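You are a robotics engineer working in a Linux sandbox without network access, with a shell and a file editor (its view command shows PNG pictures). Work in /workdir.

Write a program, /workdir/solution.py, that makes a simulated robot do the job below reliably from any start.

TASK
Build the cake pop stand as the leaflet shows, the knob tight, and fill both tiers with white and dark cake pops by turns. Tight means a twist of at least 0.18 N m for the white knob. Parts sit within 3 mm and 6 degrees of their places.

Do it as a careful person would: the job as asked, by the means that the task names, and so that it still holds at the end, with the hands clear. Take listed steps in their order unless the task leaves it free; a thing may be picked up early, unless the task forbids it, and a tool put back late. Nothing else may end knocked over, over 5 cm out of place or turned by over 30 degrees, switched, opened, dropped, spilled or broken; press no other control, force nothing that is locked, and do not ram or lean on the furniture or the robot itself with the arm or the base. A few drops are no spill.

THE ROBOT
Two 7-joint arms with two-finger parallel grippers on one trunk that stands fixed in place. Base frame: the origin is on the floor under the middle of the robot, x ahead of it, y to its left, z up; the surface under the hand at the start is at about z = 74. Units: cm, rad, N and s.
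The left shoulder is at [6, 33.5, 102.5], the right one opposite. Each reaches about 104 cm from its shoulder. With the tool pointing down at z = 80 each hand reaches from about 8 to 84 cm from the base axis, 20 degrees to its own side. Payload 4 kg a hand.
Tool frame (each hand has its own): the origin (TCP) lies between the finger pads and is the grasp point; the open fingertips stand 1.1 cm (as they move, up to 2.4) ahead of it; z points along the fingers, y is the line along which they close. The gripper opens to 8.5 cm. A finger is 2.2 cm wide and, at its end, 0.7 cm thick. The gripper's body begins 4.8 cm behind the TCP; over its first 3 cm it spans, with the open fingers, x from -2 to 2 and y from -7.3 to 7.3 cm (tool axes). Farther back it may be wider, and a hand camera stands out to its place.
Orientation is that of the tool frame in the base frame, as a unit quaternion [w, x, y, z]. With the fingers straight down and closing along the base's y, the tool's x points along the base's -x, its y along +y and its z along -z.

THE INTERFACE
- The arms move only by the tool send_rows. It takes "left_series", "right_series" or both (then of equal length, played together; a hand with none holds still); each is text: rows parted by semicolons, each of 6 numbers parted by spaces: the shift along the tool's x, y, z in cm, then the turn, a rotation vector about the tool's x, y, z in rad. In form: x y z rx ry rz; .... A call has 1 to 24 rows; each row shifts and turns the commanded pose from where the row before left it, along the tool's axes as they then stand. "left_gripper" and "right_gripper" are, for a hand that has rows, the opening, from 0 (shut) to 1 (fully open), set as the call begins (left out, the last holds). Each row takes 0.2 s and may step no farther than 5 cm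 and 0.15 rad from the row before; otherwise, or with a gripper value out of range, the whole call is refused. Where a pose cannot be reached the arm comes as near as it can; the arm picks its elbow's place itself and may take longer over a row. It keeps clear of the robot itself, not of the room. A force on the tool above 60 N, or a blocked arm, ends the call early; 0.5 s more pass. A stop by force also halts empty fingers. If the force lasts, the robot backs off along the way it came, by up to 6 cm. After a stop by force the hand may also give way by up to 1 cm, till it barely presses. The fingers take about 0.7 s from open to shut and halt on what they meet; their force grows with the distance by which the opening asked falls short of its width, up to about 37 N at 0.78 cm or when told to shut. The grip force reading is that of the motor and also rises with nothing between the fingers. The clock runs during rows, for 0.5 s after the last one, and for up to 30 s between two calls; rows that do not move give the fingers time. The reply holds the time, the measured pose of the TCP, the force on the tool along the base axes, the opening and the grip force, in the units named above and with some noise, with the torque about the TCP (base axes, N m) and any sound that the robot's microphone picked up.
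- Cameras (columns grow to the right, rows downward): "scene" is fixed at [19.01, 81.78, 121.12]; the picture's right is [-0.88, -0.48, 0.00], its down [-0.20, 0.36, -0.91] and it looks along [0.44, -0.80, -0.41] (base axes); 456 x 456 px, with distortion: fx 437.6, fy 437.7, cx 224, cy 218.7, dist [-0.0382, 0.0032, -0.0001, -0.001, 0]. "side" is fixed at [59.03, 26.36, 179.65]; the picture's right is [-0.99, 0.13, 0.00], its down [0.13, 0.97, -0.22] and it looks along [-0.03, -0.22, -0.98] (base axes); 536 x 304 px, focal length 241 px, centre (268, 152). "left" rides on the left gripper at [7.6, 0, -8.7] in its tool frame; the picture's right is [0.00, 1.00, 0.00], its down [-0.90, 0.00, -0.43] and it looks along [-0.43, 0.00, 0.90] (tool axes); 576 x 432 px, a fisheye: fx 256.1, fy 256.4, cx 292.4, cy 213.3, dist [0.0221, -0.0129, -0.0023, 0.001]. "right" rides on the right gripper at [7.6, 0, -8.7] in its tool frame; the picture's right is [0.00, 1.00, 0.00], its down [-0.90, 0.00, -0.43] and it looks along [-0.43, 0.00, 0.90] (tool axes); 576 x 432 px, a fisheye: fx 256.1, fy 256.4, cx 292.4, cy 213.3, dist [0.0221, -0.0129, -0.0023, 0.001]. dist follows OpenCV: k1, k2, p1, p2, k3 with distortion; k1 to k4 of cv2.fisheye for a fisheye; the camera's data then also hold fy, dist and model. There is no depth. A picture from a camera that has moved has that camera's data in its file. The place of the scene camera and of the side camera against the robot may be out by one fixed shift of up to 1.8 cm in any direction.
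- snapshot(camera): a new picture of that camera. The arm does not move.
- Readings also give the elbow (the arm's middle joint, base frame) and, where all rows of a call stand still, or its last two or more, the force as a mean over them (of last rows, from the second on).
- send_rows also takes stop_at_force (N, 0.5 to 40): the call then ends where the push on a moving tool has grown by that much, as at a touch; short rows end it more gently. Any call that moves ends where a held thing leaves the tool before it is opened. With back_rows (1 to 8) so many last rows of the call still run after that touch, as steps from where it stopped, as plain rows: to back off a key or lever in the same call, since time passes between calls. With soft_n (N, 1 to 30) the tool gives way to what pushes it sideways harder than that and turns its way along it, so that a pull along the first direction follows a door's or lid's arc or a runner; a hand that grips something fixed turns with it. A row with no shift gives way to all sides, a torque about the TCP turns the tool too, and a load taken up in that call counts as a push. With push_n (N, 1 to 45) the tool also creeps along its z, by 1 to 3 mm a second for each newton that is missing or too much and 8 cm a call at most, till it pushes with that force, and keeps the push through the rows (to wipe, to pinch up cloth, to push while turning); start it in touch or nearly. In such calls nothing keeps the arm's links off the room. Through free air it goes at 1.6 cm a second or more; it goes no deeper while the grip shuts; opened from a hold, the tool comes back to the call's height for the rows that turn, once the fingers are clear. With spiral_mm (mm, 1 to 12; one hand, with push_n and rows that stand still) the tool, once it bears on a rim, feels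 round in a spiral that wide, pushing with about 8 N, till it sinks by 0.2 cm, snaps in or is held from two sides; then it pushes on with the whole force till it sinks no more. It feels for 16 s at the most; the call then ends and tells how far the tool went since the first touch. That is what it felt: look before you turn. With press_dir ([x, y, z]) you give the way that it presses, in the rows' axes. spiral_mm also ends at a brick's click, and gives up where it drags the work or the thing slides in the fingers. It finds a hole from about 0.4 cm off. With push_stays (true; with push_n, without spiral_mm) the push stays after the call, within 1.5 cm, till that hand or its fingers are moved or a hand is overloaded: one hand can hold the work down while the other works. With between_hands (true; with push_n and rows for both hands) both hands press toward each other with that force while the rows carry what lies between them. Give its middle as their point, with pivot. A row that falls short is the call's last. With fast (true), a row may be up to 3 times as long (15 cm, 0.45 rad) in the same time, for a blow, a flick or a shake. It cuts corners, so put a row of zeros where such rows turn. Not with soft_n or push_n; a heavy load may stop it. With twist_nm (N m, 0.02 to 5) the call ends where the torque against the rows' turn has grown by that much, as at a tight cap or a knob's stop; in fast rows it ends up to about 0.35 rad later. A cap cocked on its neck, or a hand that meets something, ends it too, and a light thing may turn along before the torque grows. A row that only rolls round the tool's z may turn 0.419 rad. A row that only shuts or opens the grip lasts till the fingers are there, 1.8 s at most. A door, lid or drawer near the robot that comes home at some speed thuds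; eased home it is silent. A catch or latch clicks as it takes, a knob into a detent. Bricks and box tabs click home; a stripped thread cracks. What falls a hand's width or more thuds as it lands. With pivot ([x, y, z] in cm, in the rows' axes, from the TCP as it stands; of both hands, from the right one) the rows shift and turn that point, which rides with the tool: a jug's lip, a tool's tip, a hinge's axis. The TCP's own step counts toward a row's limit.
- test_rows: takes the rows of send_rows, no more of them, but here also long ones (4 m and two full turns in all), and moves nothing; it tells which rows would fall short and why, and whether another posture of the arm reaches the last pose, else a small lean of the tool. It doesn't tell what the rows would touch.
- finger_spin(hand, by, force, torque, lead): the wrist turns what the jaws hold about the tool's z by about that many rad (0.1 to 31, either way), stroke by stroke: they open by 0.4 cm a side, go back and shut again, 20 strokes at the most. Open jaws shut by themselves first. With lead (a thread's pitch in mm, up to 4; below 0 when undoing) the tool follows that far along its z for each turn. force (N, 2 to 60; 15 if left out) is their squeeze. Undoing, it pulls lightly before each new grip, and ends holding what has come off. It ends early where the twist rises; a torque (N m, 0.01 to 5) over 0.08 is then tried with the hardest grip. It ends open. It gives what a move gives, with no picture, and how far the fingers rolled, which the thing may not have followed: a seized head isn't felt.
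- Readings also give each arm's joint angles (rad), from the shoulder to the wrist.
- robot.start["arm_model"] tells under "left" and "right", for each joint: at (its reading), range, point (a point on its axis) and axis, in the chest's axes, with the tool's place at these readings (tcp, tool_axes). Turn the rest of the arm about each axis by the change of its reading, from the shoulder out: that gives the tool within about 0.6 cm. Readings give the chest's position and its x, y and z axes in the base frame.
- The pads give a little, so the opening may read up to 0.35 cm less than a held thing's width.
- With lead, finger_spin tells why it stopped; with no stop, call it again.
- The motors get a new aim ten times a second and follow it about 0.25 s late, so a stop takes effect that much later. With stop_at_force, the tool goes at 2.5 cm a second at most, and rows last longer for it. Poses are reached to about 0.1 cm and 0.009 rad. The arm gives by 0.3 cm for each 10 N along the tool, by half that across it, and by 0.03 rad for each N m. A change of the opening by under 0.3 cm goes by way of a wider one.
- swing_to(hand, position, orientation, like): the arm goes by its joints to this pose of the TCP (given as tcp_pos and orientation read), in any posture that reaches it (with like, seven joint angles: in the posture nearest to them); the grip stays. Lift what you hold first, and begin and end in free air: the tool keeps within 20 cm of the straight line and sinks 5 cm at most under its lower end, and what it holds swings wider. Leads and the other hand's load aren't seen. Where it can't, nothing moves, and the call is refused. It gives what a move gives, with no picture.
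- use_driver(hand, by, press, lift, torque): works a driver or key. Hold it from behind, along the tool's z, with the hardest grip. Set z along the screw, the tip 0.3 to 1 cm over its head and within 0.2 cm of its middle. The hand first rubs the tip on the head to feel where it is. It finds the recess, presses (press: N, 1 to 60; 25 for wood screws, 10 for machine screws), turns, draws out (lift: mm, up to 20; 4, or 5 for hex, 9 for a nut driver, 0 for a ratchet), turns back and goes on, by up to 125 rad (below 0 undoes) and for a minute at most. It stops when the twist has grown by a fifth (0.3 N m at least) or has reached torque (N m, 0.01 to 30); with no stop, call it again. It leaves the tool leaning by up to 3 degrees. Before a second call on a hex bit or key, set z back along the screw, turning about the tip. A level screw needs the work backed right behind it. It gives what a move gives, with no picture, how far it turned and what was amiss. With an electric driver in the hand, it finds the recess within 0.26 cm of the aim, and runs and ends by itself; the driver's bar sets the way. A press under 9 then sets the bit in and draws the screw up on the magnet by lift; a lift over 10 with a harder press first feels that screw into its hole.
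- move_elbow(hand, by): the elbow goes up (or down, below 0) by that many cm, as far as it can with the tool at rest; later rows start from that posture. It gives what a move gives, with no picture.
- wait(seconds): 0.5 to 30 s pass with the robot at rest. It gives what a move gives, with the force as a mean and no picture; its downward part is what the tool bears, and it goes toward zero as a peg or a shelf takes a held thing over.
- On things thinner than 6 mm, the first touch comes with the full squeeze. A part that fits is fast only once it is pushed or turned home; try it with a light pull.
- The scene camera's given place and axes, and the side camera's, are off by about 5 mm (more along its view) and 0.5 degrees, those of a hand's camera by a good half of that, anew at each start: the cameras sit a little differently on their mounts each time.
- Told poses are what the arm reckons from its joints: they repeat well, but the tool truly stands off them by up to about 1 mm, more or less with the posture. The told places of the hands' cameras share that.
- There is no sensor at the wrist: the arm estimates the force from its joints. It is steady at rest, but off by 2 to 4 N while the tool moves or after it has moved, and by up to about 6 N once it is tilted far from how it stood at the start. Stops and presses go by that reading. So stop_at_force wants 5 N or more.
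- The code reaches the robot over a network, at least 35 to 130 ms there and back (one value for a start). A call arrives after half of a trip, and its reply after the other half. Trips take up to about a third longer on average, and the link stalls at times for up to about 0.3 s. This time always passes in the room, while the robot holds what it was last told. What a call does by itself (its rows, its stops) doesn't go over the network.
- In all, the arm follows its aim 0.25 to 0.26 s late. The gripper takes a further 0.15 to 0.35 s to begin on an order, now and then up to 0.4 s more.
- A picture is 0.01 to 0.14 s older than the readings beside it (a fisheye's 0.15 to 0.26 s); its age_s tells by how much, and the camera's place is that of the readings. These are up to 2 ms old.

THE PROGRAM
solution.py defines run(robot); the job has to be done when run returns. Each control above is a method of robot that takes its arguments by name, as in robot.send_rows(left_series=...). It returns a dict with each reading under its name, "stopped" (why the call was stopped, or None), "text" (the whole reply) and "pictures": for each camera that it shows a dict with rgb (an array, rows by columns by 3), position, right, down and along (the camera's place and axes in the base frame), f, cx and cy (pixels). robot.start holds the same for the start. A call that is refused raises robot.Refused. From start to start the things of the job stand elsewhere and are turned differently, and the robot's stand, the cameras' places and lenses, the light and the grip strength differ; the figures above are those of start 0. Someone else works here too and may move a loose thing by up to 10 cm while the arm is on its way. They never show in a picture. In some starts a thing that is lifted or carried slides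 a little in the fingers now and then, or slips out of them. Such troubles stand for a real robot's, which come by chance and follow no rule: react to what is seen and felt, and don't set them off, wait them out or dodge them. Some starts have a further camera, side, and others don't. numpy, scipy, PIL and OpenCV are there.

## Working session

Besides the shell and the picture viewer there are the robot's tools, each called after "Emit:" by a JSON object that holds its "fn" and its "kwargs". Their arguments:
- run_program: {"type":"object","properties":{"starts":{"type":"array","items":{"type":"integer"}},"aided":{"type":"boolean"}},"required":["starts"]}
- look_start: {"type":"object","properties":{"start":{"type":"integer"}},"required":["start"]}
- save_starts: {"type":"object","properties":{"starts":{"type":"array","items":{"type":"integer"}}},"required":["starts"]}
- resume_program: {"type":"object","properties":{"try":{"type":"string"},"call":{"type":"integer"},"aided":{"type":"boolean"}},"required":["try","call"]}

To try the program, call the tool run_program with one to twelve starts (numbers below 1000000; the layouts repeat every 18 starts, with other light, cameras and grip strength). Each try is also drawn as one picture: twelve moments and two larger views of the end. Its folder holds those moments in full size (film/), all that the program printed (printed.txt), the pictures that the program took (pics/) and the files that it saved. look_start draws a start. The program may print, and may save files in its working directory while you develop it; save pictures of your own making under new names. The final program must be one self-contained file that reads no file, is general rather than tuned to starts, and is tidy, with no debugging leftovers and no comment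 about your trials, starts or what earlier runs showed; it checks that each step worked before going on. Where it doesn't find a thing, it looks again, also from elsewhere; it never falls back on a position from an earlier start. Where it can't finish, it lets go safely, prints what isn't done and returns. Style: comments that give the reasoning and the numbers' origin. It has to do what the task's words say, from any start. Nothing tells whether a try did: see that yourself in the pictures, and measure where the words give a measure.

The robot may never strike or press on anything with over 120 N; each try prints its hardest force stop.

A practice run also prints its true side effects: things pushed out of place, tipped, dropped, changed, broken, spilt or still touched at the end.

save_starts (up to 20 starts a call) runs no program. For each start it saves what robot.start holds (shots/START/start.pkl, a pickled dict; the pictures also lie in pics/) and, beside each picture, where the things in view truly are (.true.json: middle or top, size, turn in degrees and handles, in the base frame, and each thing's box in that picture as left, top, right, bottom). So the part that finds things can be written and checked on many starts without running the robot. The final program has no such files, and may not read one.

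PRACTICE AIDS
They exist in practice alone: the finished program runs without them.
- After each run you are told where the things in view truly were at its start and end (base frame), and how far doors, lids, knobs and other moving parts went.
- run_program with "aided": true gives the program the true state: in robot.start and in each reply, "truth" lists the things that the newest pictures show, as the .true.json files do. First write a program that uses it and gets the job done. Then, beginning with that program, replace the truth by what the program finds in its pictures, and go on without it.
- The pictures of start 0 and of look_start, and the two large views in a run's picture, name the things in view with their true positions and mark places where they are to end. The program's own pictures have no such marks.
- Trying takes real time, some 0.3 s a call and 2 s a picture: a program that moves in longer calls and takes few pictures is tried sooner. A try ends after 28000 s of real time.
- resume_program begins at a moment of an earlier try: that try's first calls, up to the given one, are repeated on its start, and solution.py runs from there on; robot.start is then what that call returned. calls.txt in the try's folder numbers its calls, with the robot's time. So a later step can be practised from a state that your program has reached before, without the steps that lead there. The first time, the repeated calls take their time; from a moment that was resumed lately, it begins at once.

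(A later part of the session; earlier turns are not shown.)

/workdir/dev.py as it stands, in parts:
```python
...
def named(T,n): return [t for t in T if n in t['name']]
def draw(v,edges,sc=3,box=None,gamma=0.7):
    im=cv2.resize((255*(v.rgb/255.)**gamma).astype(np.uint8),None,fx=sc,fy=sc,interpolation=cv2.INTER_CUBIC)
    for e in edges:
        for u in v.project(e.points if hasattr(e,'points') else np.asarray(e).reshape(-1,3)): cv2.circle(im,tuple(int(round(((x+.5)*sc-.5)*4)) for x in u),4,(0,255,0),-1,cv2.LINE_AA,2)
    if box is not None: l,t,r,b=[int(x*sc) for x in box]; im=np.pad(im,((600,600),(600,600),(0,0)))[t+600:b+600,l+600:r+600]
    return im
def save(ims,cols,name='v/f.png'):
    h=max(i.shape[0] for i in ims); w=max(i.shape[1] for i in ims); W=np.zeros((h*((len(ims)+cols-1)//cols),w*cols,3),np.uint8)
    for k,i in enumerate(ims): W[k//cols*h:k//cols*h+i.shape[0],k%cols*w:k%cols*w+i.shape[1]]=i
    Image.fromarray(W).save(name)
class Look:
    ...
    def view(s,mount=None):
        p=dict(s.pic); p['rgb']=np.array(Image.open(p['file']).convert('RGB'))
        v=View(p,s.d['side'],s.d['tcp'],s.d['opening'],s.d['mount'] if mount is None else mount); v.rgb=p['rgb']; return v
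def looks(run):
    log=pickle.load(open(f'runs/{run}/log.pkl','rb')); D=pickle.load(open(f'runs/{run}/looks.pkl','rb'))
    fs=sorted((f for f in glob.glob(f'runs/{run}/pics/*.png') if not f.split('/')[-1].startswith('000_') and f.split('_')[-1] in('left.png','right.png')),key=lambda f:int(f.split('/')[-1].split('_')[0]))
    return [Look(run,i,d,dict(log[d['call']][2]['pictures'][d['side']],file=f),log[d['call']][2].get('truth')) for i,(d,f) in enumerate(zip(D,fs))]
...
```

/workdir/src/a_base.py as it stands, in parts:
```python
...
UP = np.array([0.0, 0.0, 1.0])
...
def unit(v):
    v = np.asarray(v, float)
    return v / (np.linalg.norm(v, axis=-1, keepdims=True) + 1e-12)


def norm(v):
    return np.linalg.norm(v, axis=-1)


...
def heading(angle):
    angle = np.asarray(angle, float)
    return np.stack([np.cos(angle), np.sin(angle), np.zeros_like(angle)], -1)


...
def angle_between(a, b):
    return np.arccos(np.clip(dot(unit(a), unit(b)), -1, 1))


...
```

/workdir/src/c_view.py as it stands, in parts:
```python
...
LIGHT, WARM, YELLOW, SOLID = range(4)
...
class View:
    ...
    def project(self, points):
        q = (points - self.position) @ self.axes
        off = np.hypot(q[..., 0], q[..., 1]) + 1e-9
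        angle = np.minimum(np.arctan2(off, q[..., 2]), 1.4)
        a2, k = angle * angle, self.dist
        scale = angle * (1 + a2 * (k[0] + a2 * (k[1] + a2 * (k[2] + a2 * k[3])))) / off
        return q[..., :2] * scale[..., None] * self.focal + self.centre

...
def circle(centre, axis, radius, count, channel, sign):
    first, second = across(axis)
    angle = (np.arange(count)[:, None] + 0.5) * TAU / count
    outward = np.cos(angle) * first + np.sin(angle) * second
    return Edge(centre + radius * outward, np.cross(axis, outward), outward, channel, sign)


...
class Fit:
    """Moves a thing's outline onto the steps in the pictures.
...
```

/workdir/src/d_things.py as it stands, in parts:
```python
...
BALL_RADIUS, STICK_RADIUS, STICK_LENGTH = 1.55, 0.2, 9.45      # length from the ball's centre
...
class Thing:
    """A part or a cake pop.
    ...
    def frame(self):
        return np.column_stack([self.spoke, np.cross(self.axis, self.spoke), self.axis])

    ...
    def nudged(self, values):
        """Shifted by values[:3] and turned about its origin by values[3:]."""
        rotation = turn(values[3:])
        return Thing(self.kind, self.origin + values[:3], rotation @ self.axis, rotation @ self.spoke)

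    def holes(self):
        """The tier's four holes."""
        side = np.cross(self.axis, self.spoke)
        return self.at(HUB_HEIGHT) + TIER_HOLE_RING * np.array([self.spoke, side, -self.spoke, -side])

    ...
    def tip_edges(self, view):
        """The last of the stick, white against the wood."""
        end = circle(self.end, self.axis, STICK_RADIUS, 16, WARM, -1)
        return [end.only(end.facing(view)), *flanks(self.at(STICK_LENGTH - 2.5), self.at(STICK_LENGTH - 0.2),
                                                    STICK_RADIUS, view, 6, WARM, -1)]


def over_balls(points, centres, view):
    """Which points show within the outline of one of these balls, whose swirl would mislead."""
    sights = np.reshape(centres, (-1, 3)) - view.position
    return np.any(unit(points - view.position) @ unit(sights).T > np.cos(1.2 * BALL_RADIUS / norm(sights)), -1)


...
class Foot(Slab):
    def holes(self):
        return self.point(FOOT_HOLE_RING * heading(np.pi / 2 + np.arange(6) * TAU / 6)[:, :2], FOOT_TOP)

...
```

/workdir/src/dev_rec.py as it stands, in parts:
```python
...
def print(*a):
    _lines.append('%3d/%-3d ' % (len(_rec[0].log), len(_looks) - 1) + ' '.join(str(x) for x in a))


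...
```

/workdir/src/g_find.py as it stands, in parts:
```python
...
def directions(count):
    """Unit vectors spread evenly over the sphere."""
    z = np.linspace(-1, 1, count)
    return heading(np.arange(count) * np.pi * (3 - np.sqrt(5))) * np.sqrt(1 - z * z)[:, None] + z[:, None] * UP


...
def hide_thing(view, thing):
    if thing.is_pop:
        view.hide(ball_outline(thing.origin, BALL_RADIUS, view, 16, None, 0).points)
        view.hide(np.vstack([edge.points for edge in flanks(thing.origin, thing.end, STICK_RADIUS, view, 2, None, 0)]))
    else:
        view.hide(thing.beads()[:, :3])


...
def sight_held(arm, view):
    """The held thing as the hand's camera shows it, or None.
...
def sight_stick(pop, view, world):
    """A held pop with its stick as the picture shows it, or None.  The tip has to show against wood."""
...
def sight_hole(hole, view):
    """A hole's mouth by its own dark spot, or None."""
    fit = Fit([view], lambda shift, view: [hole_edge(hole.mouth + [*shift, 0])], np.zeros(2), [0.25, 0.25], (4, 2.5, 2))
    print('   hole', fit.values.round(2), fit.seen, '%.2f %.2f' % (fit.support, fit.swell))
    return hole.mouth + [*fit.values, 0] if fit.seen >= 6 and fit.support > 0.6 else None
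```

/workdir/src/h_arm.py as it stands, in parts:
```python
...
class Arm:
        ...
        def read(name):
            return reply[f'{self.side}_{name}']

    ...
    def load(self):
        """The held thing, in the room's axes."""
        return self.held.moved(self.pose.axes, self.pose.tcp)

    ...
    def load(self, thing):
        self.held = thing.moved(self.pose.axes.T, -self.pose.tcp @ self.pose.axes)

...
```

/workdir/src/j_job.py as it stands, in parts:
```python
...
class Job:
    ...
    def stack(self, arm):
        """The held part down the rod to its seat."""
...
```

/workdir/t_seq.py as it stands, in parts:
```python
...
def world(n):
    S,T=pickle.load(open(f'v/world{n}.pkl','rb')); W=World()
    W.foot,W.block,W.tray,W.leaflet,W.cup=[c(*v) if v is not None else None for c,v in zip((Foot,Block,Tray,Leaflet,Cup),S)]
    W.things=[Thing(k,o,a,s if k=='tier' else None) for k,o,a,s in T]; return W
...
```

```bash
cd /workdir; cat t_ins.py; python t_ins.py 017_start63 017_start64 017_start72 017_start75 2>&1 | head -70; sed -n 1,330p src/g_find.py | grep -n "^def \|^class "
```

```text
"""Outcome of each insertion attempt: look index, stick and hole fit, shortfall."""
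import sys,re
for run in sys.argv[1:]:
    L=open(f'runs/{run}/dev.txt').read().split('\n'); out=[]; st=ho=None
    for l in L:
        t=l[8:].strip(); k=l[4:7].strip()
        if ' -> ' in t: out.append('\n   '+re.sub(r'\[.*\] -> ','',t)[:58]+' :')
        if t.startswith('stick '): st=t.split()[1]+'/'+t.split()[-1]
        if t.startswith('hole '): ho=t.split()[-2]
        if t.startswith('sink') and ho: out.append('%s(%s h%s)=%s'%(k,st,ho,t.split()[1]))
        if t.startswith('Trouble'): out.append('T%s:%s'%(k,t[13:50]))
    s=' '.join(out).split('\n'); print('==',run); print('\n'.join(x for x in s if re.search(r'=(1|2|-0\.[6-9]|0\.[6-9])|T\d',x)))
== 017_start63
   dark [65.7 18.6 90.7] left pitch -10 yaw -0 style 0 cost 0 : 43(1.49/1.3 h0.08)=2.08 44(1.72/1.7 h0.24)=2.21 45(1.45/1.8 h0.29)=1.97 46(1.75/1.0 h0.48)=2.16 T46:stick does not go into the hole in th 64(1.22/1.3 h1.00)=0.11 
   dark [65.8 18.3 90.7] right pitch 42 yaw 0 style 1 cost 3. : T69:stick of the dark cake pop does not s 
   dark [65.9 18.3 90.7] left pitch 30 yaw 0 style 0 cost 0.8 : T91:stick of the dark cake pop does not s 
   dark [65.9 18.3 90.7] left pitch 30 yaw 0 style 1 cost 4.0 : 113(1.90/0.4 h0.60)=1.95 114(1.49/0.7 h0.60)=1.98 115(1.54/0.3 h1.00)=2.00 116(1.70/0.1 h0.60)=2.01 T116:stick does not go into the hole in th T134:stick of the dark cake pop does not s 
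   dark [65.9 18.3 90.7] right pitch 42 yaw 0 style 1 cost 4. : 156(0.71/9.1 h0.92)=1.97 157(0.80/9.7 h0.67)=1.66 T158:stick of the dark cake pop does not s 
   white [60.8 19.9 90.7] left pitch 54 yaw 0 style 1 cost 3. : 190(1.64/0.3 h0.58)=1.89 191(1.62/0.3 h0.58)=2.01 192(1.63/0.5 h0.50)=1.99 193(1.62/0.2 h0.55)=1.98 T193:stick does not go into the hole in th 211(1.87/0.2 h0.50)=0.00 
== 017_start64
   column [60.5 19.8 80.8] left pitch 30 yaw 0 style 0 cost 1 : T13:left arm fell short. 
   column [60.4 19.7 80.8] left pitch 30 yaw 0 style 0 cost 1 : T25:left arm fell short. 
   knob [60.6 19.7 89.4] left pitch 0 yaw 0 style 0 cost 0.8 : T59:knob is no longer between the fingers 
   dark [58.  17.3 90.7] left pitch 0 yaw -20 style 0 cost 0. : 92(1.52/3.5 h0.92)=1.93 93(1.59/1.5 h1.00)=1.98 94(1.52/3.2 h0.83)=1.94 95(1.80/0.5 h1.00)=2.00 T95:stick does not go into the hole in th 114(1.82/0.3 h1.00)=0.20 
   white [67.7 24.  84.2] left pitch 15 yaw -20 style 0 cost  : 124(1.60/2.3 h0.90)=1.41 125(1.56/1.6 h0.80)=1.25 125(1.56/1.6 h0.80)=1.22 126(1.40/0.7 h0.70)=1.24 126(1.40/0.7 h0.70)=1.23 127(1.72/1.8 h0.55)=1.20 127(1.72/1.8 h0.55)=1.22 T127:stick does not go into the hole in th 145(1.71/0.5 h0.91)=1.28 145(1.71/0.5 h0.91)=1.27 146(1.81/1.7 h0.89)=0.98 146(1.81/1.7 h0.89)=0.97 147(1.70/1.2 h1.00)=1.00 147(1.70/1.2 h1.00)=0.99 148(1.77/1.8 h0.73)=0.98 148(1.77/1.8 h0.73)=0.97 T148:stick does not go into the hole in th T167:stick of the white cake pop does not  T185:white cake pop did not stay where it  
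   white [67.7 23.9 84.2] left pitch 30 yaw 0 style 0 cost 2. : 205(1.90/0.5 h0.92)=1.92 206(1.79/0.2 h0.45)=-0.02 
   white [61.1 12.4 84.2] right pitch 30 yaw 0 style 1 cost 2 : 211(1.83/0.1 h1.00)=1.94 212(1.77/3.0 h0.89)=1.97 213(1.78/0.5 h1.00)=1.85 214(1.57/6.0 h1.00)=1.95 T214:stick does not go into the hole in th 232(1.56/1.9 h0.67)=1.84 233(1.58/3.2 h0.50)=1.78 234(1.58/4.0 h0.50)=1.82 235(1.75/2.4 h0.80)=1.84 T235:stick does not go into the hole in th 253(1.90/0.1 h1.00)=-0.05 
== 017_start72
   dark [56.2  2.6 90.7] right pitch 0 yaw 0 style 0 cost 0.1 : 54(1.07/14.3 h1.00)=1.77 55(1.34/10.4 h0.83)=2.12 56(1.56/2.1 h1.00)=1.99 57(1.33/0.4 h1.00)=2.01 T57:stick does not go into the hole in th 76(1.69/1.2 h1.00)=0.01 
   white [65.7  9.  84.2] left pitch 15 yaw -20 style 0 cost  : 81(1.85/0.2 h0.90)=1.73 82(1.49/1.8 h0.75)=1.57 83(1.53/0.3 h0.70)=1.79 84(1.49/1.3 h0.83)=1.51 T84:stick does not go into the hole in th 103(1.87/0.4 h0.91)=1.54 104(1.83/0.7 h1.00)=1.54 105(1.84/0.6 h1.00)=1.56 106(1.82/0.7 h1.00)=1.57 T106:stick does not go into the hole in th 124(1.88/0.2 h0.80)=1.51 125(1.56/3.3 h0.80)=1.42 126(1.68/1.3 h0.67)=1.37 126(1.68/1.3 h0.67)=-0.28 
   white [58.8 -2.4 84.2] right pitch 15 yaw 0 style 0 cost 0 : 141(1.45/0.5 h0.91)=1.98 142(1.87/0.6 h1.00)=-0.02 
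   dark [52.2  1.5 84.2] right pitch 42 yaw 0 style 2 cost 7. : T150:right arm fell short. T150:right arm fell short. T150:right arm fell short. T150:right arm fell short. T150:right arm fell short. T150:right arm fell short. T150:right arm fell short. T150:right arm fell short. T150:right arm fell short. T150:right arm fell short. T150:right arm fell short. T150:right arm fell short. T150:right arm fell short.
== 017_start75
   column [58.7 -5.9 80.8] left pitch 30 yaw 0 style 0 cost 1 : T13:left arm fell short. 
   dark [56.1 -8.4 90.7] right pitch 0 yaw 0 style 0 cost 0.1 : 66(1.20/5.1 h0.83)=2.04 67(1.27/1.7 h0.88)=2.01 68(1.19/8.1 h0.83)=1.75 69(1.30/9.1 h0.71)=2.04 T69:stick does not go into the hole in th 88(1.88/0.6 h0.70)=-0.13 
   dark [42.3 18.  75.6] right pitch 67 yaw 0 style 3 cost 6. : T90:dark cake pop is not where it was. 
   white [65.5 -2.4 84.2] left pitch 15 yaw -20 style 0 cost  : 110(1.68/1.4 h0.73)=1.94 111(1.70/1.8 h0.83)=2.00 112(1.75/3.3 h0.60)=0.01 
9:def trust(view, points):
16:def fuse(views, points, score):
26:def woodiness(view, points):
30:def best_patch(plan, depth_inside, band, yaws=(0.0,)):
46:def best_rectangle(plan, half, band):
51:def best_disc(plan, radius):
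55:def hole_pattern_yaw(views, centre, ring, count):
72:def near_views(views, point, count=5):
78:def find_wood(views):
110:def find_tray(views):
121:def find_cup(views):
132:def peaks(score, least, count, gap=2.0):
138:def bright_disc(view, points, radius):
152:def ball_maps(view):
171:def ball_votes(view, points):
181:def find_balls(views, world, count):
217:def directions(count):
223:def stick_scores(views, world, centre, axes, balls):
238:def find_stick(views, world, centre, balls):
250:def fit_ball(colour, centre, views, spread=(0.4, 0.4, 0.4), reaches=(6, 4, 2.5, 2)):
254:def find_pops(views, world):
281:def still_stands(pop, views):
287:def resting_poses(kind, place, world):
293:def find_part(kind, views, world):
314:def find_on_rod(kind, views, world):
327:def hide_thing(view, thing):
```

```bash
cd /workdir; cat > t_hole.py <<'E'
"""Hole estimates against truth, along the camera's azimuth and across it."""
from dev import *
import dev,builtins; P=builtins.print
dev.__dict__['print']=lambda *a:None
def true_holes(T):
    F=named(T,'round')
    if not F: return []
    F=F[0]; H=list(Foot(*F['centre'][:2],np.radians(F['yaw']+90)).holes()); tr=named(T,'upper')
    if tr and tr[0]['centre'][2]>80: H+=list(Thing('tier',[*tr[0]['centre'][:2],85.2],-UP,heading(np.radians(tr[0]['yaw']+45))).holes())
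    return H
def blob(view,mouth,depth=0.0):
    g=np.arange(-1.0,1.01,0.04); off=np.stack(np.meshgrid(g,g,[0.0],indexing='ij'),-1)[:,:,0]
    light=view.read(LIGHT,mouth-depth*UP+off)
    if np.isfinite(light).mean()<0.3: return None
    wood=np.nanmedian(light); sm=ndimage.gaussian_filter(np.nan_to_num(light,nan=wood),2.5)
    r=norm(off); k=np.unravel_index((sm+0.1*wood*r**2).argmin(),sm.shape); c=off[k]; low=sm[k]
    if low>0.75*wood: return None
    for _ in range(3):
        near=norm(off-c)<0.45
        w=np.clip((low+0.5*(wood-low)-np.nan_to_num(light,nan=wood)),0,None)*near
        c=(off*w[...,None]).sum((0,1))/w.sum()
    return mouth+c,low/wood,np.isnan(light[norm(off-c)<0.35]).mean(),(w>0).sum()*0.0016
if __name__=='__main__':
  out=[]
  for run in sys.argv[1:]:
    for l in looks(run):
        if 'sight_mouth' not in l.caller or not l.truth: continue
        H=true_holes(l.truth)
        if not H: continue
        v=l.view(); q=l.arm.load; h=min(l.world.holes(),key=lambda h:norm(h.mouth-q.end))
        if h.owner=='block': continue
        p=sight_stick(q,v,l.world) or q; hide_thing(v,p)
        t=min(H,key=lambda x:norm(x-h.mouth)); a=unit((v.position-t)*[1,1,0]); b=np.cross(UP,a)
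        if norm(t-h.mouth)>1: continue
        m=sight_hole(h,v); B=blob(v,h.mouth); f=lambda x:[np.nan]*2 if x is None else [(x-t)@a,(x-t)@b]
        out.append([int(run.split('start')[1]),l.i,l.arm.sign,np.degrees(angle_between(v.position-t,UP)),*f(h.mouth),*f(m),*f(B and B[0]),*(B[1:] if B else [np.nan]*3),h.owner=='tier'])
  np.save('v/holes.npy',out)
E
OMP_NUM_THREADS=1 python t_hole.py $(cd runs; ls -d 017_*) && python - <<'E'
import numpy as np
np.set_printoptions(precision=2,suppress=True,linewidth=200)
A=np.load('/workdir/v/holes.npy'); print(len(A))
for n,c in (('model',4),('edge',6),('blob',8)):
    X=A[:,c:c+2]; print(n,np.isfinite(X[:,0]).sum(),np.nanmean(X,0),np.nanstd(X,0))
for lo,hi in ((0,12),(12,18),(18,24),(24,32),(32,60)):
    m=(A[:,3]>=lo)&(A[:,3]<hi); print(lo,hi,m.sum(),np.nanmean(A[m,4:13],0),np.nanstd(A[m,4:10],0))
for s in np.unique(A[:,0]):
  for g in (1,-1):
    m=(A[:,0]==s)&(A[:,2]==g)
    if m.sum()>2: print(s,g,m.sum(),np.nanmean(A[m,4:10],0),np.nanstd(A[m,4:10],0))
E
```

```text
210
model 210 [0.04 0.05] [0.11 0.16]
edge 169 [0.04 0.04] [0.12 0.1 ]
blob 208 [0.11 0.04] [0.14 0.1 ]
0 12 0 [nan nan nan nan nan nan nan nan nan] [nan nan nan nan nan nan]
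12 18 37 [ 0.    0.01 -0.02 -0.02  0.02 -0.02  0.27  0.06  0.36] [0.13 0.25 0.11 0.06 0.11 0.06]
18 24 34 [0.04 0.11 0.01 0.05 0.11 0.06 0.27 0.05 0.37] [0.12 0.24 0.12 0.14 0.16 0.17]
24 32 62 [0.02 0.05 0.04 0.05 0.1  0.04 0.25 0.01 0.32] [0.11 0.09 0.13 0.1  0.11 0.08]
32 60 69 [0.07 0.05 0.1  0.07 0.16 0.05 0.3  0.01 0.33] [0.09 0.08 0.11 0.08 0.16 0.09]
63.0 1 21 [0.03 0.13 0.   0.05 0.07 0.08] [0.05 0.2  0.08 0.07 0.26 0.09]
63.0 -1 7 [-0.09  0.08 -0.03  0.11  0.1   0.08] [0.08 0.08 0.07 0.07 0.05 0.05]
64.0 1 22 [0.04 0.17 0.06 0.2  0.15 0.17] [0.11 0.1  0.15 0.12 0.15 0.09]
64.0 -1 10 [0.14 0.12 0.12 0.06 0.17 0.04] [0.04 0.04 0.02 0.04 0.04 0.07]
66.0 1 17 [ 0.04 -0.01  0.05  0.02  0.15 -0.04] [0.12 0.07 0.11 0.08 0.14 0.17]
66.0 -1 4 [0.05 0.04 0.08 0.11 0.13 0.04] [0.   0.   0.05 0.02 0.01 0.02]
67.0 1 14 [ 0.03  0.14 -0.05  0.05  0.05  0.11] [0.1  0.32 0.11 0.1  0.12 0.13]
69.0 -1 12 [-0.02  0.05 -0.02  0.05  0.04  0.03] [0.13 0.06 0.1  0.05 0.1  0.05]
70.0 -1 9 [ 0.07  0.01  0.01 -0.    0.07 -0.  ] [0.1  0.07 0.08 0.05 0.09 0.04]
71.0 1 7 [ 0.09 -0.05  0.05  0.01  0.13  0.02] [0.14 0.25 0.11 0.08 0.11 0.08]
71.0 -1 3 [ 0.06  0.1   0.11  0.    0.13 -0.01] [0.07 0.1  0.06 0.05 0.05 0.07]
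72.0 1 13 [-0.03  0.02 -0.01  0.01  0.05 -0.  ] [0.11 0.03 0.1  0.08 0.09 0.04]
72.0 -1 11 [ 0.05 -0.03  0.06 -0.01  0.11 -0.01] [0.05 0.06 0.06 0.04 0.07 0.04]
73.0 1 8 [ 0.01  0.06 -0.02  0.05  0.05  0.03] [0.06 0.12 0.12 0.06 0.11 0.1 ]
73.0 -1 4 [ 0.11 -0.02  0.1  -0.03  0.18 -0.02] [0.07 0.06 0.07 0.06 0.06 0.05]
74.0 1 18 [ 0.08  0.03  0.11  0.03  0.17 -0.01] [0.07 0.06 0.1  0.08 0.11 0.04]
74.0 -1 10 [ 0.21 -0.01  0.23 -0.02  0.28  0.01] [0.09 0.06 0.09 0.06 0.08 0.07]
75.0 1 4 [-0.08  0.01 -0.06  0.02  0.01  0.03] [0.05 0.   0.03 0.08 0.04 0.04]
75.0 -1 12 [-0.07 -0.07 -0.07 -0.02  0.02 -0.  ] [0.11 0.23 0.1  0.08 0.13 0.04]<stdin>:7: RuntimeWarning: Mean of empty slice
numpy/lib/_nanfunctions_impl.py:2015: RuntimeWarning: Degrees of freedom <= 0 for slice.
  var = nanvar(a, axis=axis, dtype=dtype, out=out, ddof=ddof,
```

```bash
cd /workdir; cat > t_hole2.py <<'E'
from t_hole import *
A=np.load('v/holes.npy'); tan=np.tan(np.radians(A[:,3])); B=A[:,8:10]-np.c_[0.14*tan,0*tan]
d=B-A[:,6:8]; P('blob-edge',np.nanmean(d,0),np.nanstd(d,0)); P('blob',np.nanmean(B,0),np.nanstd(B,0))
k=np.argsort(-np.nan_to_num(np.maximum(norm(d),0.6*norm(B))))
ims=[];C={};last=[]
for j in k:
    s,i=int(A[j,0]),int(A[j,1])
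    if any(s==a and abs(i-b)<4 for a,b in last): continue
    last.append((s,i)); run='017_start%d'%s
    if run not in C: C[run]=looks(run)
    l=C[run][i]; v=l.view(); q=l.arm.load; h=min(l.world.holes(),key=lambda h:norm(h.mouth-q.end)); p=sight_stick(q,v,l.world) or q; hide_thing(v,p)
    m=sight_hole(h,v); b=blob(v,h.mouth,0.14); sc=8; r=20; u=v.project(h.mouth); im=draw(v,[],sc)
    t=min(true_holes(l.truth),key=lambda x:norm(x-h.mouth))
    for c,col in ((m,(255,0,0)),(b and b[0],(0,255,0)),(t,(0,200,255))):
        if c is not None:
            for x in v.project(circle(c,UP,.48,14,0,0).points): cv2.circle(im,tuple(int((y+.5)*sc) for y in x),1,col,-1)
    im=np.pad(im,((600,600),(600,600),(0,0)))[int((u[1]-r)*sc)+600:,int((u[0]-r)*sc)+600:][:2*r*sc,:2*r*sc].copy()
    cv2.putText(im,'%d:%d'%(s,i),(4,16),0,.55,(0,255,255),1); ims.append(im)
    if len(ims)==12: break
save(ims,4)
E
OMP_NUM_THREADS=1 python t_hole2.py
```

```text
blob-edge [-0.02 -0.01] [0.07 0.05]
blob [0.01 0.04] [0.14 0.1 ]
```

View /workdir/v/f.png

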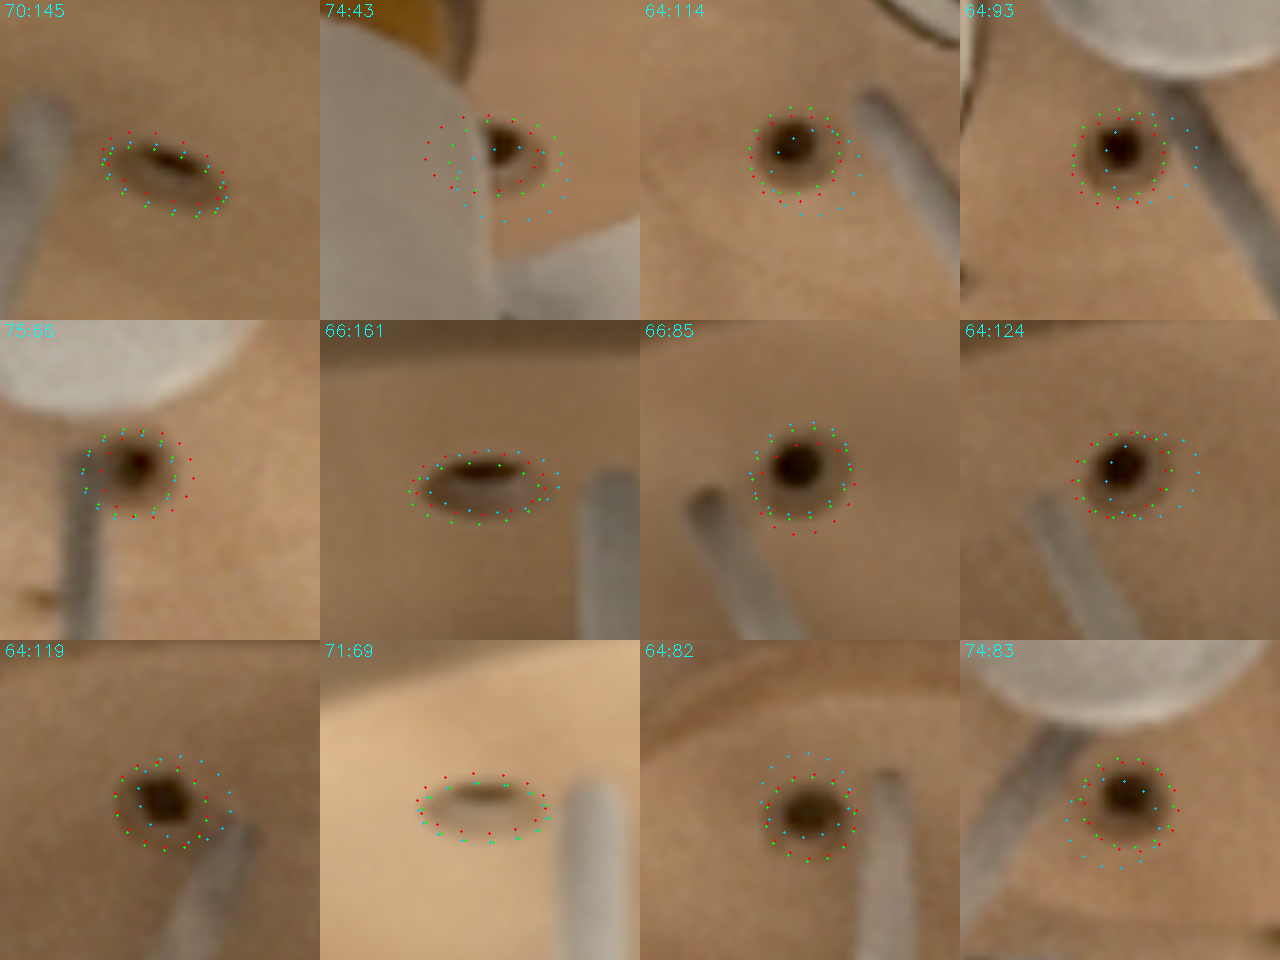

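```bash
cd /workdir; cp -r src bak/src_017b 2>/dev/null; cat > t_tip2.py <<'E'
from t_hole import *
NOT_WOOD=4
def mark_wood(view,point):
    g=np.arange(-1.5,1.6,0.15); patch=point+np.stack(np.meshgrid(g,g,[0.0]),-1).reshape(-1,3)
    light,warm=(view.read(c,patch) for c in (LIGHT,WARM)); wooden=warm>0.4
    if wooden.sum()<20: return False
    d=np.hypot((view.channels[WARM]-np.median(warm[wooden]))/0.4,np.log(view.channels[LIGHT]/np.median(light[wooden]))/0.6)
    view.channels[NOT_WOOD:]=[np.float32(np.minimum(d,1))]
    return True
def stick2(pop,view,world,wood):
    if not mark_wood(view,wood): return None,0,0
    axes = directions(120000)
    axes = axes[angle_between(axes, pop.axis) < 0.35]
    balls = [thing.origin for thing in world.things + [pop] if thing.is_pop]
    tips = pop.origin + STICK_LENGTH * axes
    sights = unit(tips - view.position)
    aside = unit(np.cross(axes, sights))
    onward = np.cross(sights, aside)
    def evidence(points):
        light, warm = ([view.read(channel, points + 0.45 * side * aside) for side in (0, 1, -1)] for channel in (LIGHT, WARM))
        whiter = (np.minimum(*warm[1:]) - warm[0]) / 0.3
        apart = np.maximum(light[0] - np.maximum(*light[1:]), np.minimum(*light[1:]) - light[0]) / 0.12
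        value = np.clip(np.maximum(whiter, apart * (abs(warm[0]) < 0.25)), 0, 1)
        return np.where(over_balls(points, balls, view), np.nan, value)
    shaft = evidence(pop.origin + np.linspace(3, STICK_LENGTH - 0.3, 10)[:, None, None] * axes)
    last=np.mean([view.read(NOT_WOOD,tips-k*onward) for k in (0,0.2,0.4)],0)
    past=np.mean([view.read(NOT_WOOD,tips+0.42*(np.cos(a)*onward+np.sin(a)*aside)) for a in (-1.4,-0.7,0,0,0.7,1.4)],0)
    scores = np.nansum(shaft, 0) / (np.isfinite(shaft).sum(0) + 1) + np.nan_to_num(last - past)
    scores -= 2 * angle_between(axes, pop.axis)
    best = scores.argmax()
    guess = Thing(pop.kind, pop.origin, axes[best])
    def placed(values):
        return guess.nudged(np.concatenate([np.zeros(3), guess.frame[:, :2] @ values]))
    def outline(values,view):
        E=placed(values).tip_edges(view)
        for e in E: e.channel,e.sign=NOT_WOOD,1
        return E
    fit = Fit([view], outline, np.zeros(2), [0.03, 0.03], (3, 2.5, 2))
    return placed(fit.values),scores[best],fit.support
if __name__=='__main__':
  out=[];R={}
  for run in sys.argv[1:]:
    for l in looks(run):
        if 'sight_mouth' not in l.caller: continue
        v=l.view(); q=sight_held(l.arm,v) or l.arm.load; h=min(l.world.holes(),key=lambda h:norm(h.mouth-q.end))
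        p=sight_stick(q,v,l.world); n,s,sup=stick2(q,v,l.world,h.mouth)
        d=norm(v.project(p.end)-v.project(n.end)) if p and n else 99
        out.append([int(run.split('start')[1]),l.i,d,s,sup,p is not None]); R[(run,l.i)]=(p and p.end,n and n.end,h.mouth)
  np.save('v/tips.npy',out); pickle.dump(R,open('v/tips.pkl','wb'))
E
cat > t_tip3.py <<'E'
from t_hole import *
A=np.load('v/tips.npy'); R=pickle.load(open('v/tips.pkl','rb'))
P(np.percentile(A[:,2],[25,50,75,90]),np.percentile(A[:,3],[2,5,10,25,50]),np.percentile(A[:,4],[2,5,10,25,50]))
k=np.argsort(-A[:,2]); ims=[];C={};last=[]; skip=int(sys.argv[1])
for j in k:
    s,i=int(A[j,0]),int(A[j,1])
    if any(s==a and abs(i-b)<3 for a,b in last): continue
    last.append((s,i)); run='017_start%d'%s
    if len(last)<=skip: continue
    if run not in C: C[run]=looks(run)
    l=C[run][i]; v=l.view(); p,n,m=R[(run,i)]; sc=5; r=25; u=v.project(m); im=draw(v,[],sc)
    for c,col in ((p,(255,0,0)),(n,(0,255,0))):
        if c is not None:
            for x in v.project(circle(c,UP,.2,10,0,0).points): cv2.circle(im,tuple(int((y+.5)*sc) for y in x),1,col,-1)
    im=np.pad(im,((600,600),(600,600),(0,0)))[int((u[1]-r)*sc)+600:,int((u[0]-r)*sc)+600:][:2*r*sc,:2*r*sc].copy()
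    cv2.putText(im,'%d:%d %.2f %.2f'%(s,i,*A[j,3:5]),(4,16),0,.55,(0,255,255),1); ims.append(im)
    if len(ims)==20: break
save(ims,5)
E
OMP_NUM_THREADS=1 python t_tip2.py $(cd runs; ls -d 017_*) && python t_tip3.py 0
```

```text
[0.37 0.87 2.46 7.12] [0.71 0.82 1.08 1.42 1.56] [0.46 0.65 0.78 0.85 1.  ]
```

View /workdir/v/f.png

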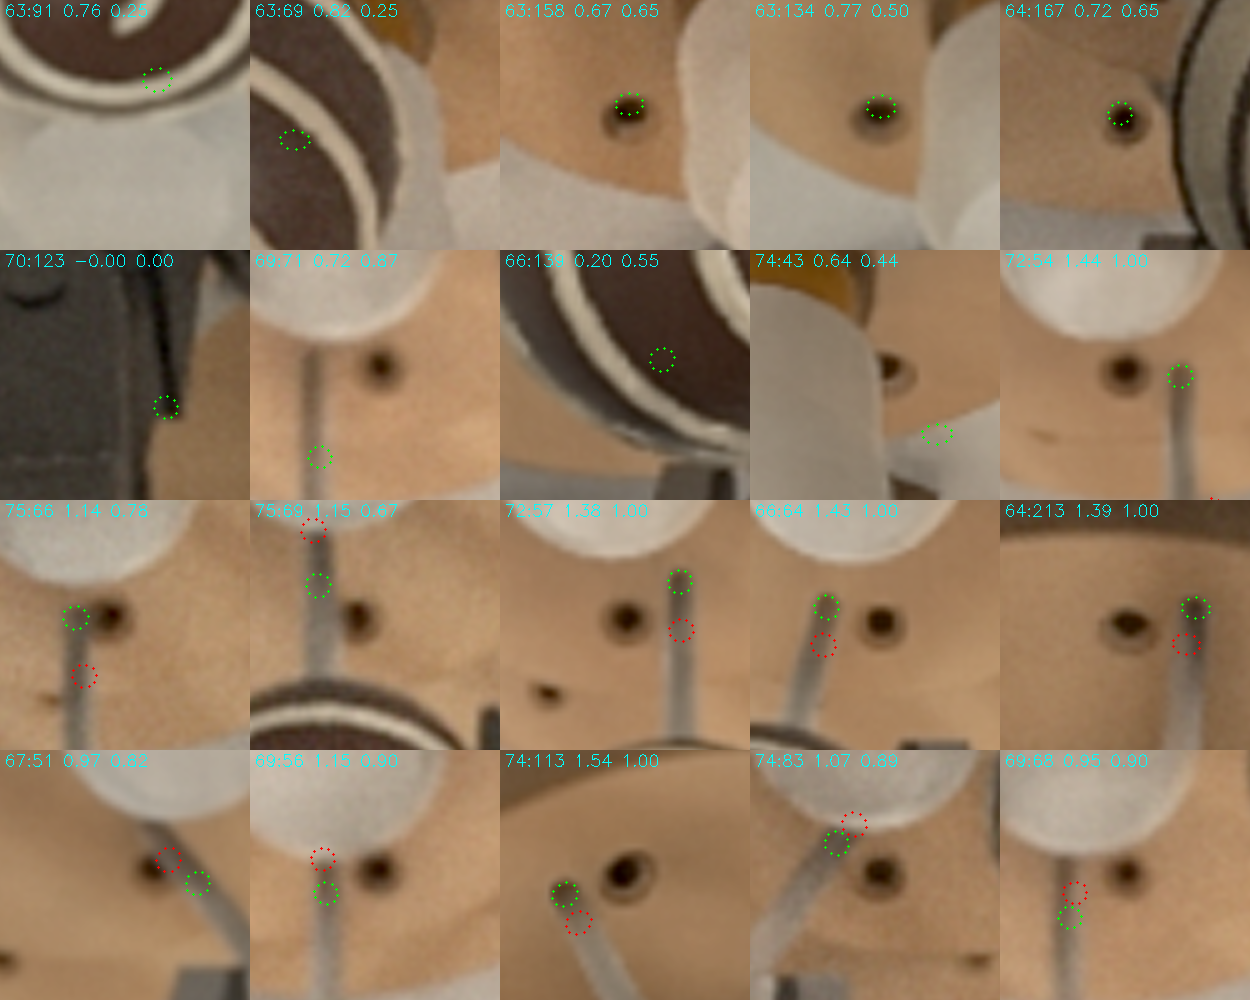

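```bash
cd /workdir; python t_tip3.py 20
```

```text
[0.37 0.87 2.46 7.12] [0.71 0.82 1.08 1.42 1.56] [0.46 0.65 0.78 0.85 1.  ]
```

View /workdir/v/f.png

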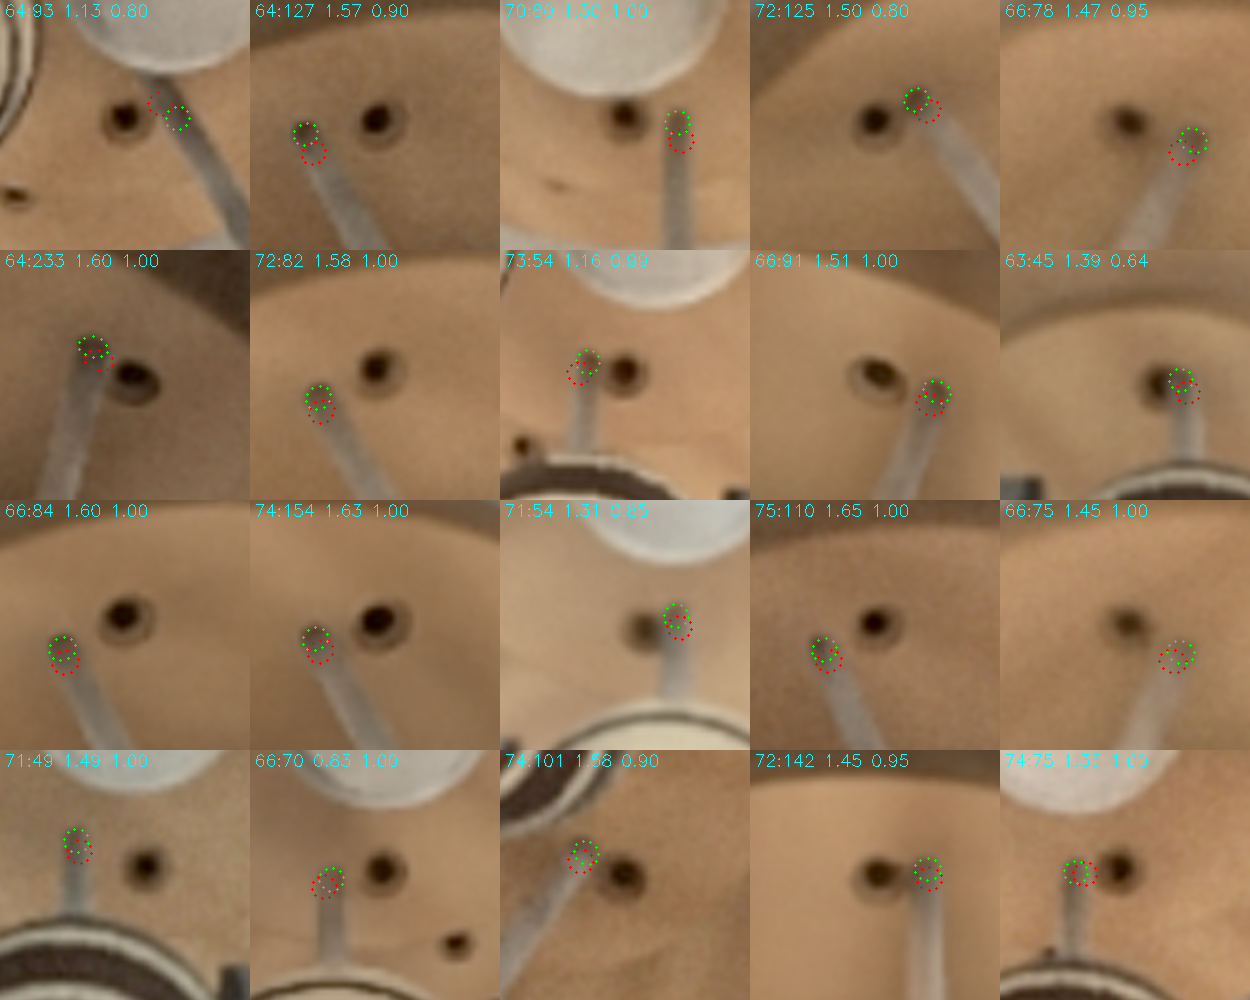

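```bash
cd /workdir; cat t_knob.py; python t_knob.py $(cd runs; ls -d 017_*) 2>&1 | cut -c1-220; grep -h "twists\|spin\|takes a twist" runs/017_start{63,70,73}/dev.txt | cut -c1-200
```

```text
"""True knob angle from engagement, after each call of the tightening."""
import pickle,sys,numpy as np
for run in sys.argv[1:]:
    L=pickle.load(open(f'runs/{run}/log.pkl','rb')); cur={}; y0=None; out=[]; last=None; grip=0
    for i,(n,k,r) in enumerate(L):
        if not isinstance(r,dict): continue
        if y0 is None and 'pivot' in k and 'knob' in cur: y0=cur['knob']-cur['foot']; i0=i
        for t in r.get('truth') or []:
            for key in('knob','foot'):
                if key in t['name']: cur[key]=t['yaw']
        if y0 is not None:
            h=k.get('hand') or ('left' if 'left_series' in k else 'right')
            if r.get(h+'_grip_width',0)>2 and k.get(h+'_gripper')==0: grip=max(grip,r[h+'_grasp_force'])
            a=(y0-(cur['knob']-cur['foot'])+180)%360-180
            if n=='finger_spin' and r['stopped']: out.append('S')
            if 'S' in out and a!=last: out.append('%d:%d'%(i,2160+a)); last=a
    print(run[-2:],'grip %.0f'%grip,' '.join(out[:24]))
63 grip 28 S 156:2175 171:2176 177:2177 604:2176 749:2177
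64 grip 28 S 202:2173 217:2175 218:2177 219:2178 226:2180 S
66 grip 28 S 175:2175 188:2176
67 grip 25 S 142:2171 155:2172 159:2173 164:2172 204:2173 237:2172 286:2173
68 grip 0 
69 grip 22 S 170:2173
70 grip 22 S 213:2172 229:2173 237:2174 249:2175 268:2176
71 grip 21 S 137:2168 151:2169 156:2170 161:2171 169:2170 177:2171 192:2172
72 grip 26 S 137:2170 150:2171 151:2172 152:2174 156:2175 161:2176 165:2177 169:2178 173:2179 195:2180
73 grip 28 S 137:2173 150:2174 151:2176 153:2177 157:2178 169:2179 173:2170 177:2172 191:2174 296:2175 316:2174 361:2175
74 grip 26 S 158:2172 176:2173 182:2174 186:2175 194:2176 198:2177 218:2178
75 grip 24 S 171:2171 184:2173
155/39     spin None 14.4 2.25
156/39     spin None 26.4 1.744
157/39     spin the twist at the wrist rose to the torque asked for 37.7 -0.944
174/39     twists [0.03 0.31 0.16 0.35 0.25]
211/61     spin None 14.4 2.248
212/61     spin None 26.4 1.772
213/61     spin None 38.4 1.285
214/61     spin the twist at the wrist rose to the torque asked for 40.4 0.333
234/61     twists [ 0.14  0.16  0.17  0.22 -0.    0.1   0.23  0.14]
271/61     twists [0.33 0.03 0.1  0.38 0.23]
271/61  The knob takes a twist of 0.30 N m.
136/35     spin None 14.4 2.26
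137/35     spin None 26.4 1.726
138/35     spin the twist at the wrist rose to the torque asked for 37.7 -0.077
158/35     twists [0.15 0.16 0.15 0.24 0.27 0.26 0.32 0.24]
192/35     twists [0.39 0.23]
192/35  The knob takes a twist of 0.31 N m.
```

```bash
cd /workdir; python - <<'E'
import pickle,numpy as np
np.set_printoptions(precision=2,suppress=True,linewidth=200)
log=pickle.load(open('runs/017_start70/log.pkl','rb'))
k=[i for i,l in enumerate(log) if l[0]=='finger_spin']
print(log[k[-1]][2]['text'][-700:])
side=log[k[0]][1]['hand']
for i in range(k[0]-2,k[-1]+30):
    n,kw,r=log[i]; s=kw.get(side+'_series','').split(';')
    print(i,n[:6],len(s),s[0][-9:],kw.get(side+'_gripper'),'z %.2f'%r[side+'_tcp_pos'][2],'j7 %.2f'%r[side+'_joint angles'][6],'w %.2f F %.1f'%(r[side+'_grip_width'],r[side+'_grasp_force']),np.array(r[side+'_moment']),np.array(r[side+'_wrist_force']))
E
```

```text
rce: 0.1
left_joint angles: [0.41, 0.771, -0.155, 1.187, 0.12, 1.215, 0.333]
left_elbow: [33.1, 21.79, 132.7]
right_tcp_pos: [48.85, 10.73, 79.25]
right_orientation: [0.377, 0.244, 0.888, -0.093]
right_wrist_force: [-5.6, -3.8, 25.4]
right_mean force: [-5.51, -3.8, 25.43]
right_still pressing with: 25
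right_moment: [-0.36, -0.29, 0.35]
right_grip_width: 0.0
right_grasp_force: 11.8
right_joint angles: [0.981, 1.108, -0.367, 1.264, 1.196, 1.312, 0.773]
right_elbow: [27.4, -2.11, 121.48]
chest position: [-0.05, -0.01, 102.49]
chest axes: [[1.0, 0.0, 0.0005], [0.0, 1.0, 0.0001], [-0.0005, -0.0001, 1.0]]
fingers rolled: 2.059
strokes: 4
stopped: the twist at the wrist rose to the torque asked for
208 send_r 3 5 0.00355 None z 91.85 j7 -0.15 w 4.68 F 0.0 [-0.02  0.05 -0.04] [ 0.4 -0.7 -1. ]
209 send_r 4 1 0.00089 None z 90.41 j7 -0.15 w 4.68 F 0.1 [0.35 0.06 0.13] [ 0.  -3.3  1.2]
210 finger 1  None z 90.35 j7 2.25 w 4.19 F 0.0 [ 0.35 -0.19  0.  ] [-0.6 -3.1 -1.5]
211 finger 1  None z 90.34 j7 1.77 w 4.19 F 0.0 [ 0.06  0.17 -0.09] [ 0.3 -1.2  0.7]
212 finger 1  None z 90.31 j7 1.28 w 4.25 F 0.0 [ 0.22  0.21 -0.24] [ 1.3 -2.7  0.1]
213 finger 1  None z 90.25 j7 0.33 w 4.25 F 0.1 [ 0.02  0.12 -0.02] [ 0.8 -1.4  0.2]
214 send_r 2 0 0.00000 0.5529411764705883 z 90.23 j7 0.33 w 4.72 F 0.1 [ 0.16  0.2  -0.05] [ 1.3 -2.  -0.8]
215 send_r 4  -0.27767 None z 90.18 j7 -0.20 w 4.72 F 0.0 [0.09 0.31 0.07] [ 2.2 -1.7 -1.2]
216 send_r 2 0 0.08000 None z 90.22 j7 -0.13 w 4.72 F 0.0 [ 0.26  0.09 -0.06] [ 1.  -2.4 -1.1]
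217 send_r 2 0 0.08000 None z 90.26 j7 -0.06 w 4.72 F 0.0 [ 0.37 -0.01 -0.08] [ 0.  -2.7 -1.5]
218 send_r 2 0 0.08000 None z 90.25 j7 0.01 w 4.72 F 0.0 [0.11 0.31 0.  ] [ 2.2 -1.3 -1.4]
219 send_r 2 0 0.08000 None z 90.27 j7 0.08 w 4.72 F 0.1 [ 0.3  -0.16 -0.11] [ 0.1 -2.5 -0.4]
220 send_r 2 0 0.08000 None z 90.24 j7 0.14 w 4.72 F 0.0 [0.21 0.36 0.03] [ 2.8 -2.1 -0.9]
221 send_r 2 0 0.08000 None z 90.20 j7 0.22 w 4.72 F 0.1 [ 0.3   0.02 -0.06] [ 0.3 -2.6 -0.8]
222 send_r 2 0 0.08000 None z 90.24 j7 0.29 w 4.72 F 0.1 [ 0.45  0.1  -0.07] [ 1.7 -4.   0. ]
223 send_r 2 0 0.08000 None z 90.22 j7 0.36 w 4.72 F 0.0 [ 0.05  0.04 -0.02] [ 1.4 -1.5 -0.3]
224 send_r 3  -0.32000 None z 90.21 j7 -0.03 w 4.72 F 0.1 [ 0.46  0.22 -0.01] [ 1.8 -3.5 -2. ]
225 send_r 2 0 0.00000 0.0 z 90.25 j7 -0.03 w 2.88 F 21.5 [0.34 0.24 0.  ] [ 0.7 -3.  -1.7]
226 send_r 2 0 0.08000 None z 90.23 j7 0.04 w 2.88 F 22.2 [ 0.44 -0.2   0.07] [ 1.4 -3.1  1.4]
227 send_r 2 0 0.08000 None z 90.22 j7 0.11 w 2.88 F 22.1 [0.37 0.02 0.08] [ 0.8 -1.7  0. ]
228 send_r 2 0 0.08000 None z 90.21 j7 0.17 w 2.88 F 21.5 [ 0.32 -0.12  0.16] [-1.  -0.2 -0.7]
229 send_r 2 0 0.08000 None z 90.21 j7 0.25 w 2.88 F 22.0 [0.25 0.04 0.11] [ 1.4 -1.8 -0.1]
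230 send_r 2 0 0.08000 None z 90.20 j7 0.32 w 2.88 F 21.4 [0.61 0.02 0.01] [-1.2 -2.  -1.4]
231 send_r 2 0 0.08000 None z 90.20 j7 0.39 w 2.84 F 22.0 [ 0.22 -0.27  0.04] [-1.7  0.5 -2.3]
232 send_r 2 0 0.08000 None z 90.20 j7 0.46 w 2.88 F 21.6 [0.09 0.05 0.16] [ 1.  -1.6 -0.4]
233 send_r 2 0 0.08000 None z 90.19 j7 0.52 w 2.88 F 21.5 [0.52 0.14 0.12] [ 0.4 -1.8 -1.8]
234 send_r 2 0 0.00000 0.5529411764705883 z 90.23 j7 0.53 w 4.72 F 0.0 [ 0.38 -0.03 -0.07] [-0.3 -3.5 -1.8]
235 send_r 5  -0.38225 None z 90.21 j7 -0.93 w 4.72 F 0.1 [ 0.2   0.06 -0.05] [ 0.4 -2.4 -1.4]
236 send_r 2 0 0.00000 0.0 z 90.26 j7 -0.93 w 2.88 F 21.9 [ 0.24 -0.05 -0.13] [-0.7 -3.3  0.6]
237 send_r 7 0 0.33333 None z 90.20 j7 0.34 w 2.84 F 21.8 [ 0.43  0.02 -0.14] [-0.2 -1.7 -0.4]
238 send_r 2 0 0.00000 0.5529411764705883 z 90.22 j7 0.34 w 4.72 F 0.1 [ 0.23  0.06 -0.19] [ 0.9 -2.7 -0.5]
239 send_r 5  -0.33425 None z 90.21 j7 -0.50 w 4.72 F 0.0 [ 0.46 -0.02 -0.08] [-0.9 -4.  -0.5]
240 send_r 2 0 0.00000 0.0 z 90.21 j7 -0.50 w 2.88 F 21.9 [ 0.33 -0.09 -0.07] [-4.4 -2.2  1.1]
241 send_r 7 0 0.33333 None z 90.24 j7 0.79 w 2.88 F 22.1 [ 0.09 -0.02  0.06] [ 1.  -1.7 -1.3]
242 send_r 2 0 0.00000 0.5529411764705883 z 90.25 j7 0.79 w 4.72 F 0.1 [0.16 0.04 0.01] [ 1.  -1.8 -1.5]
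```

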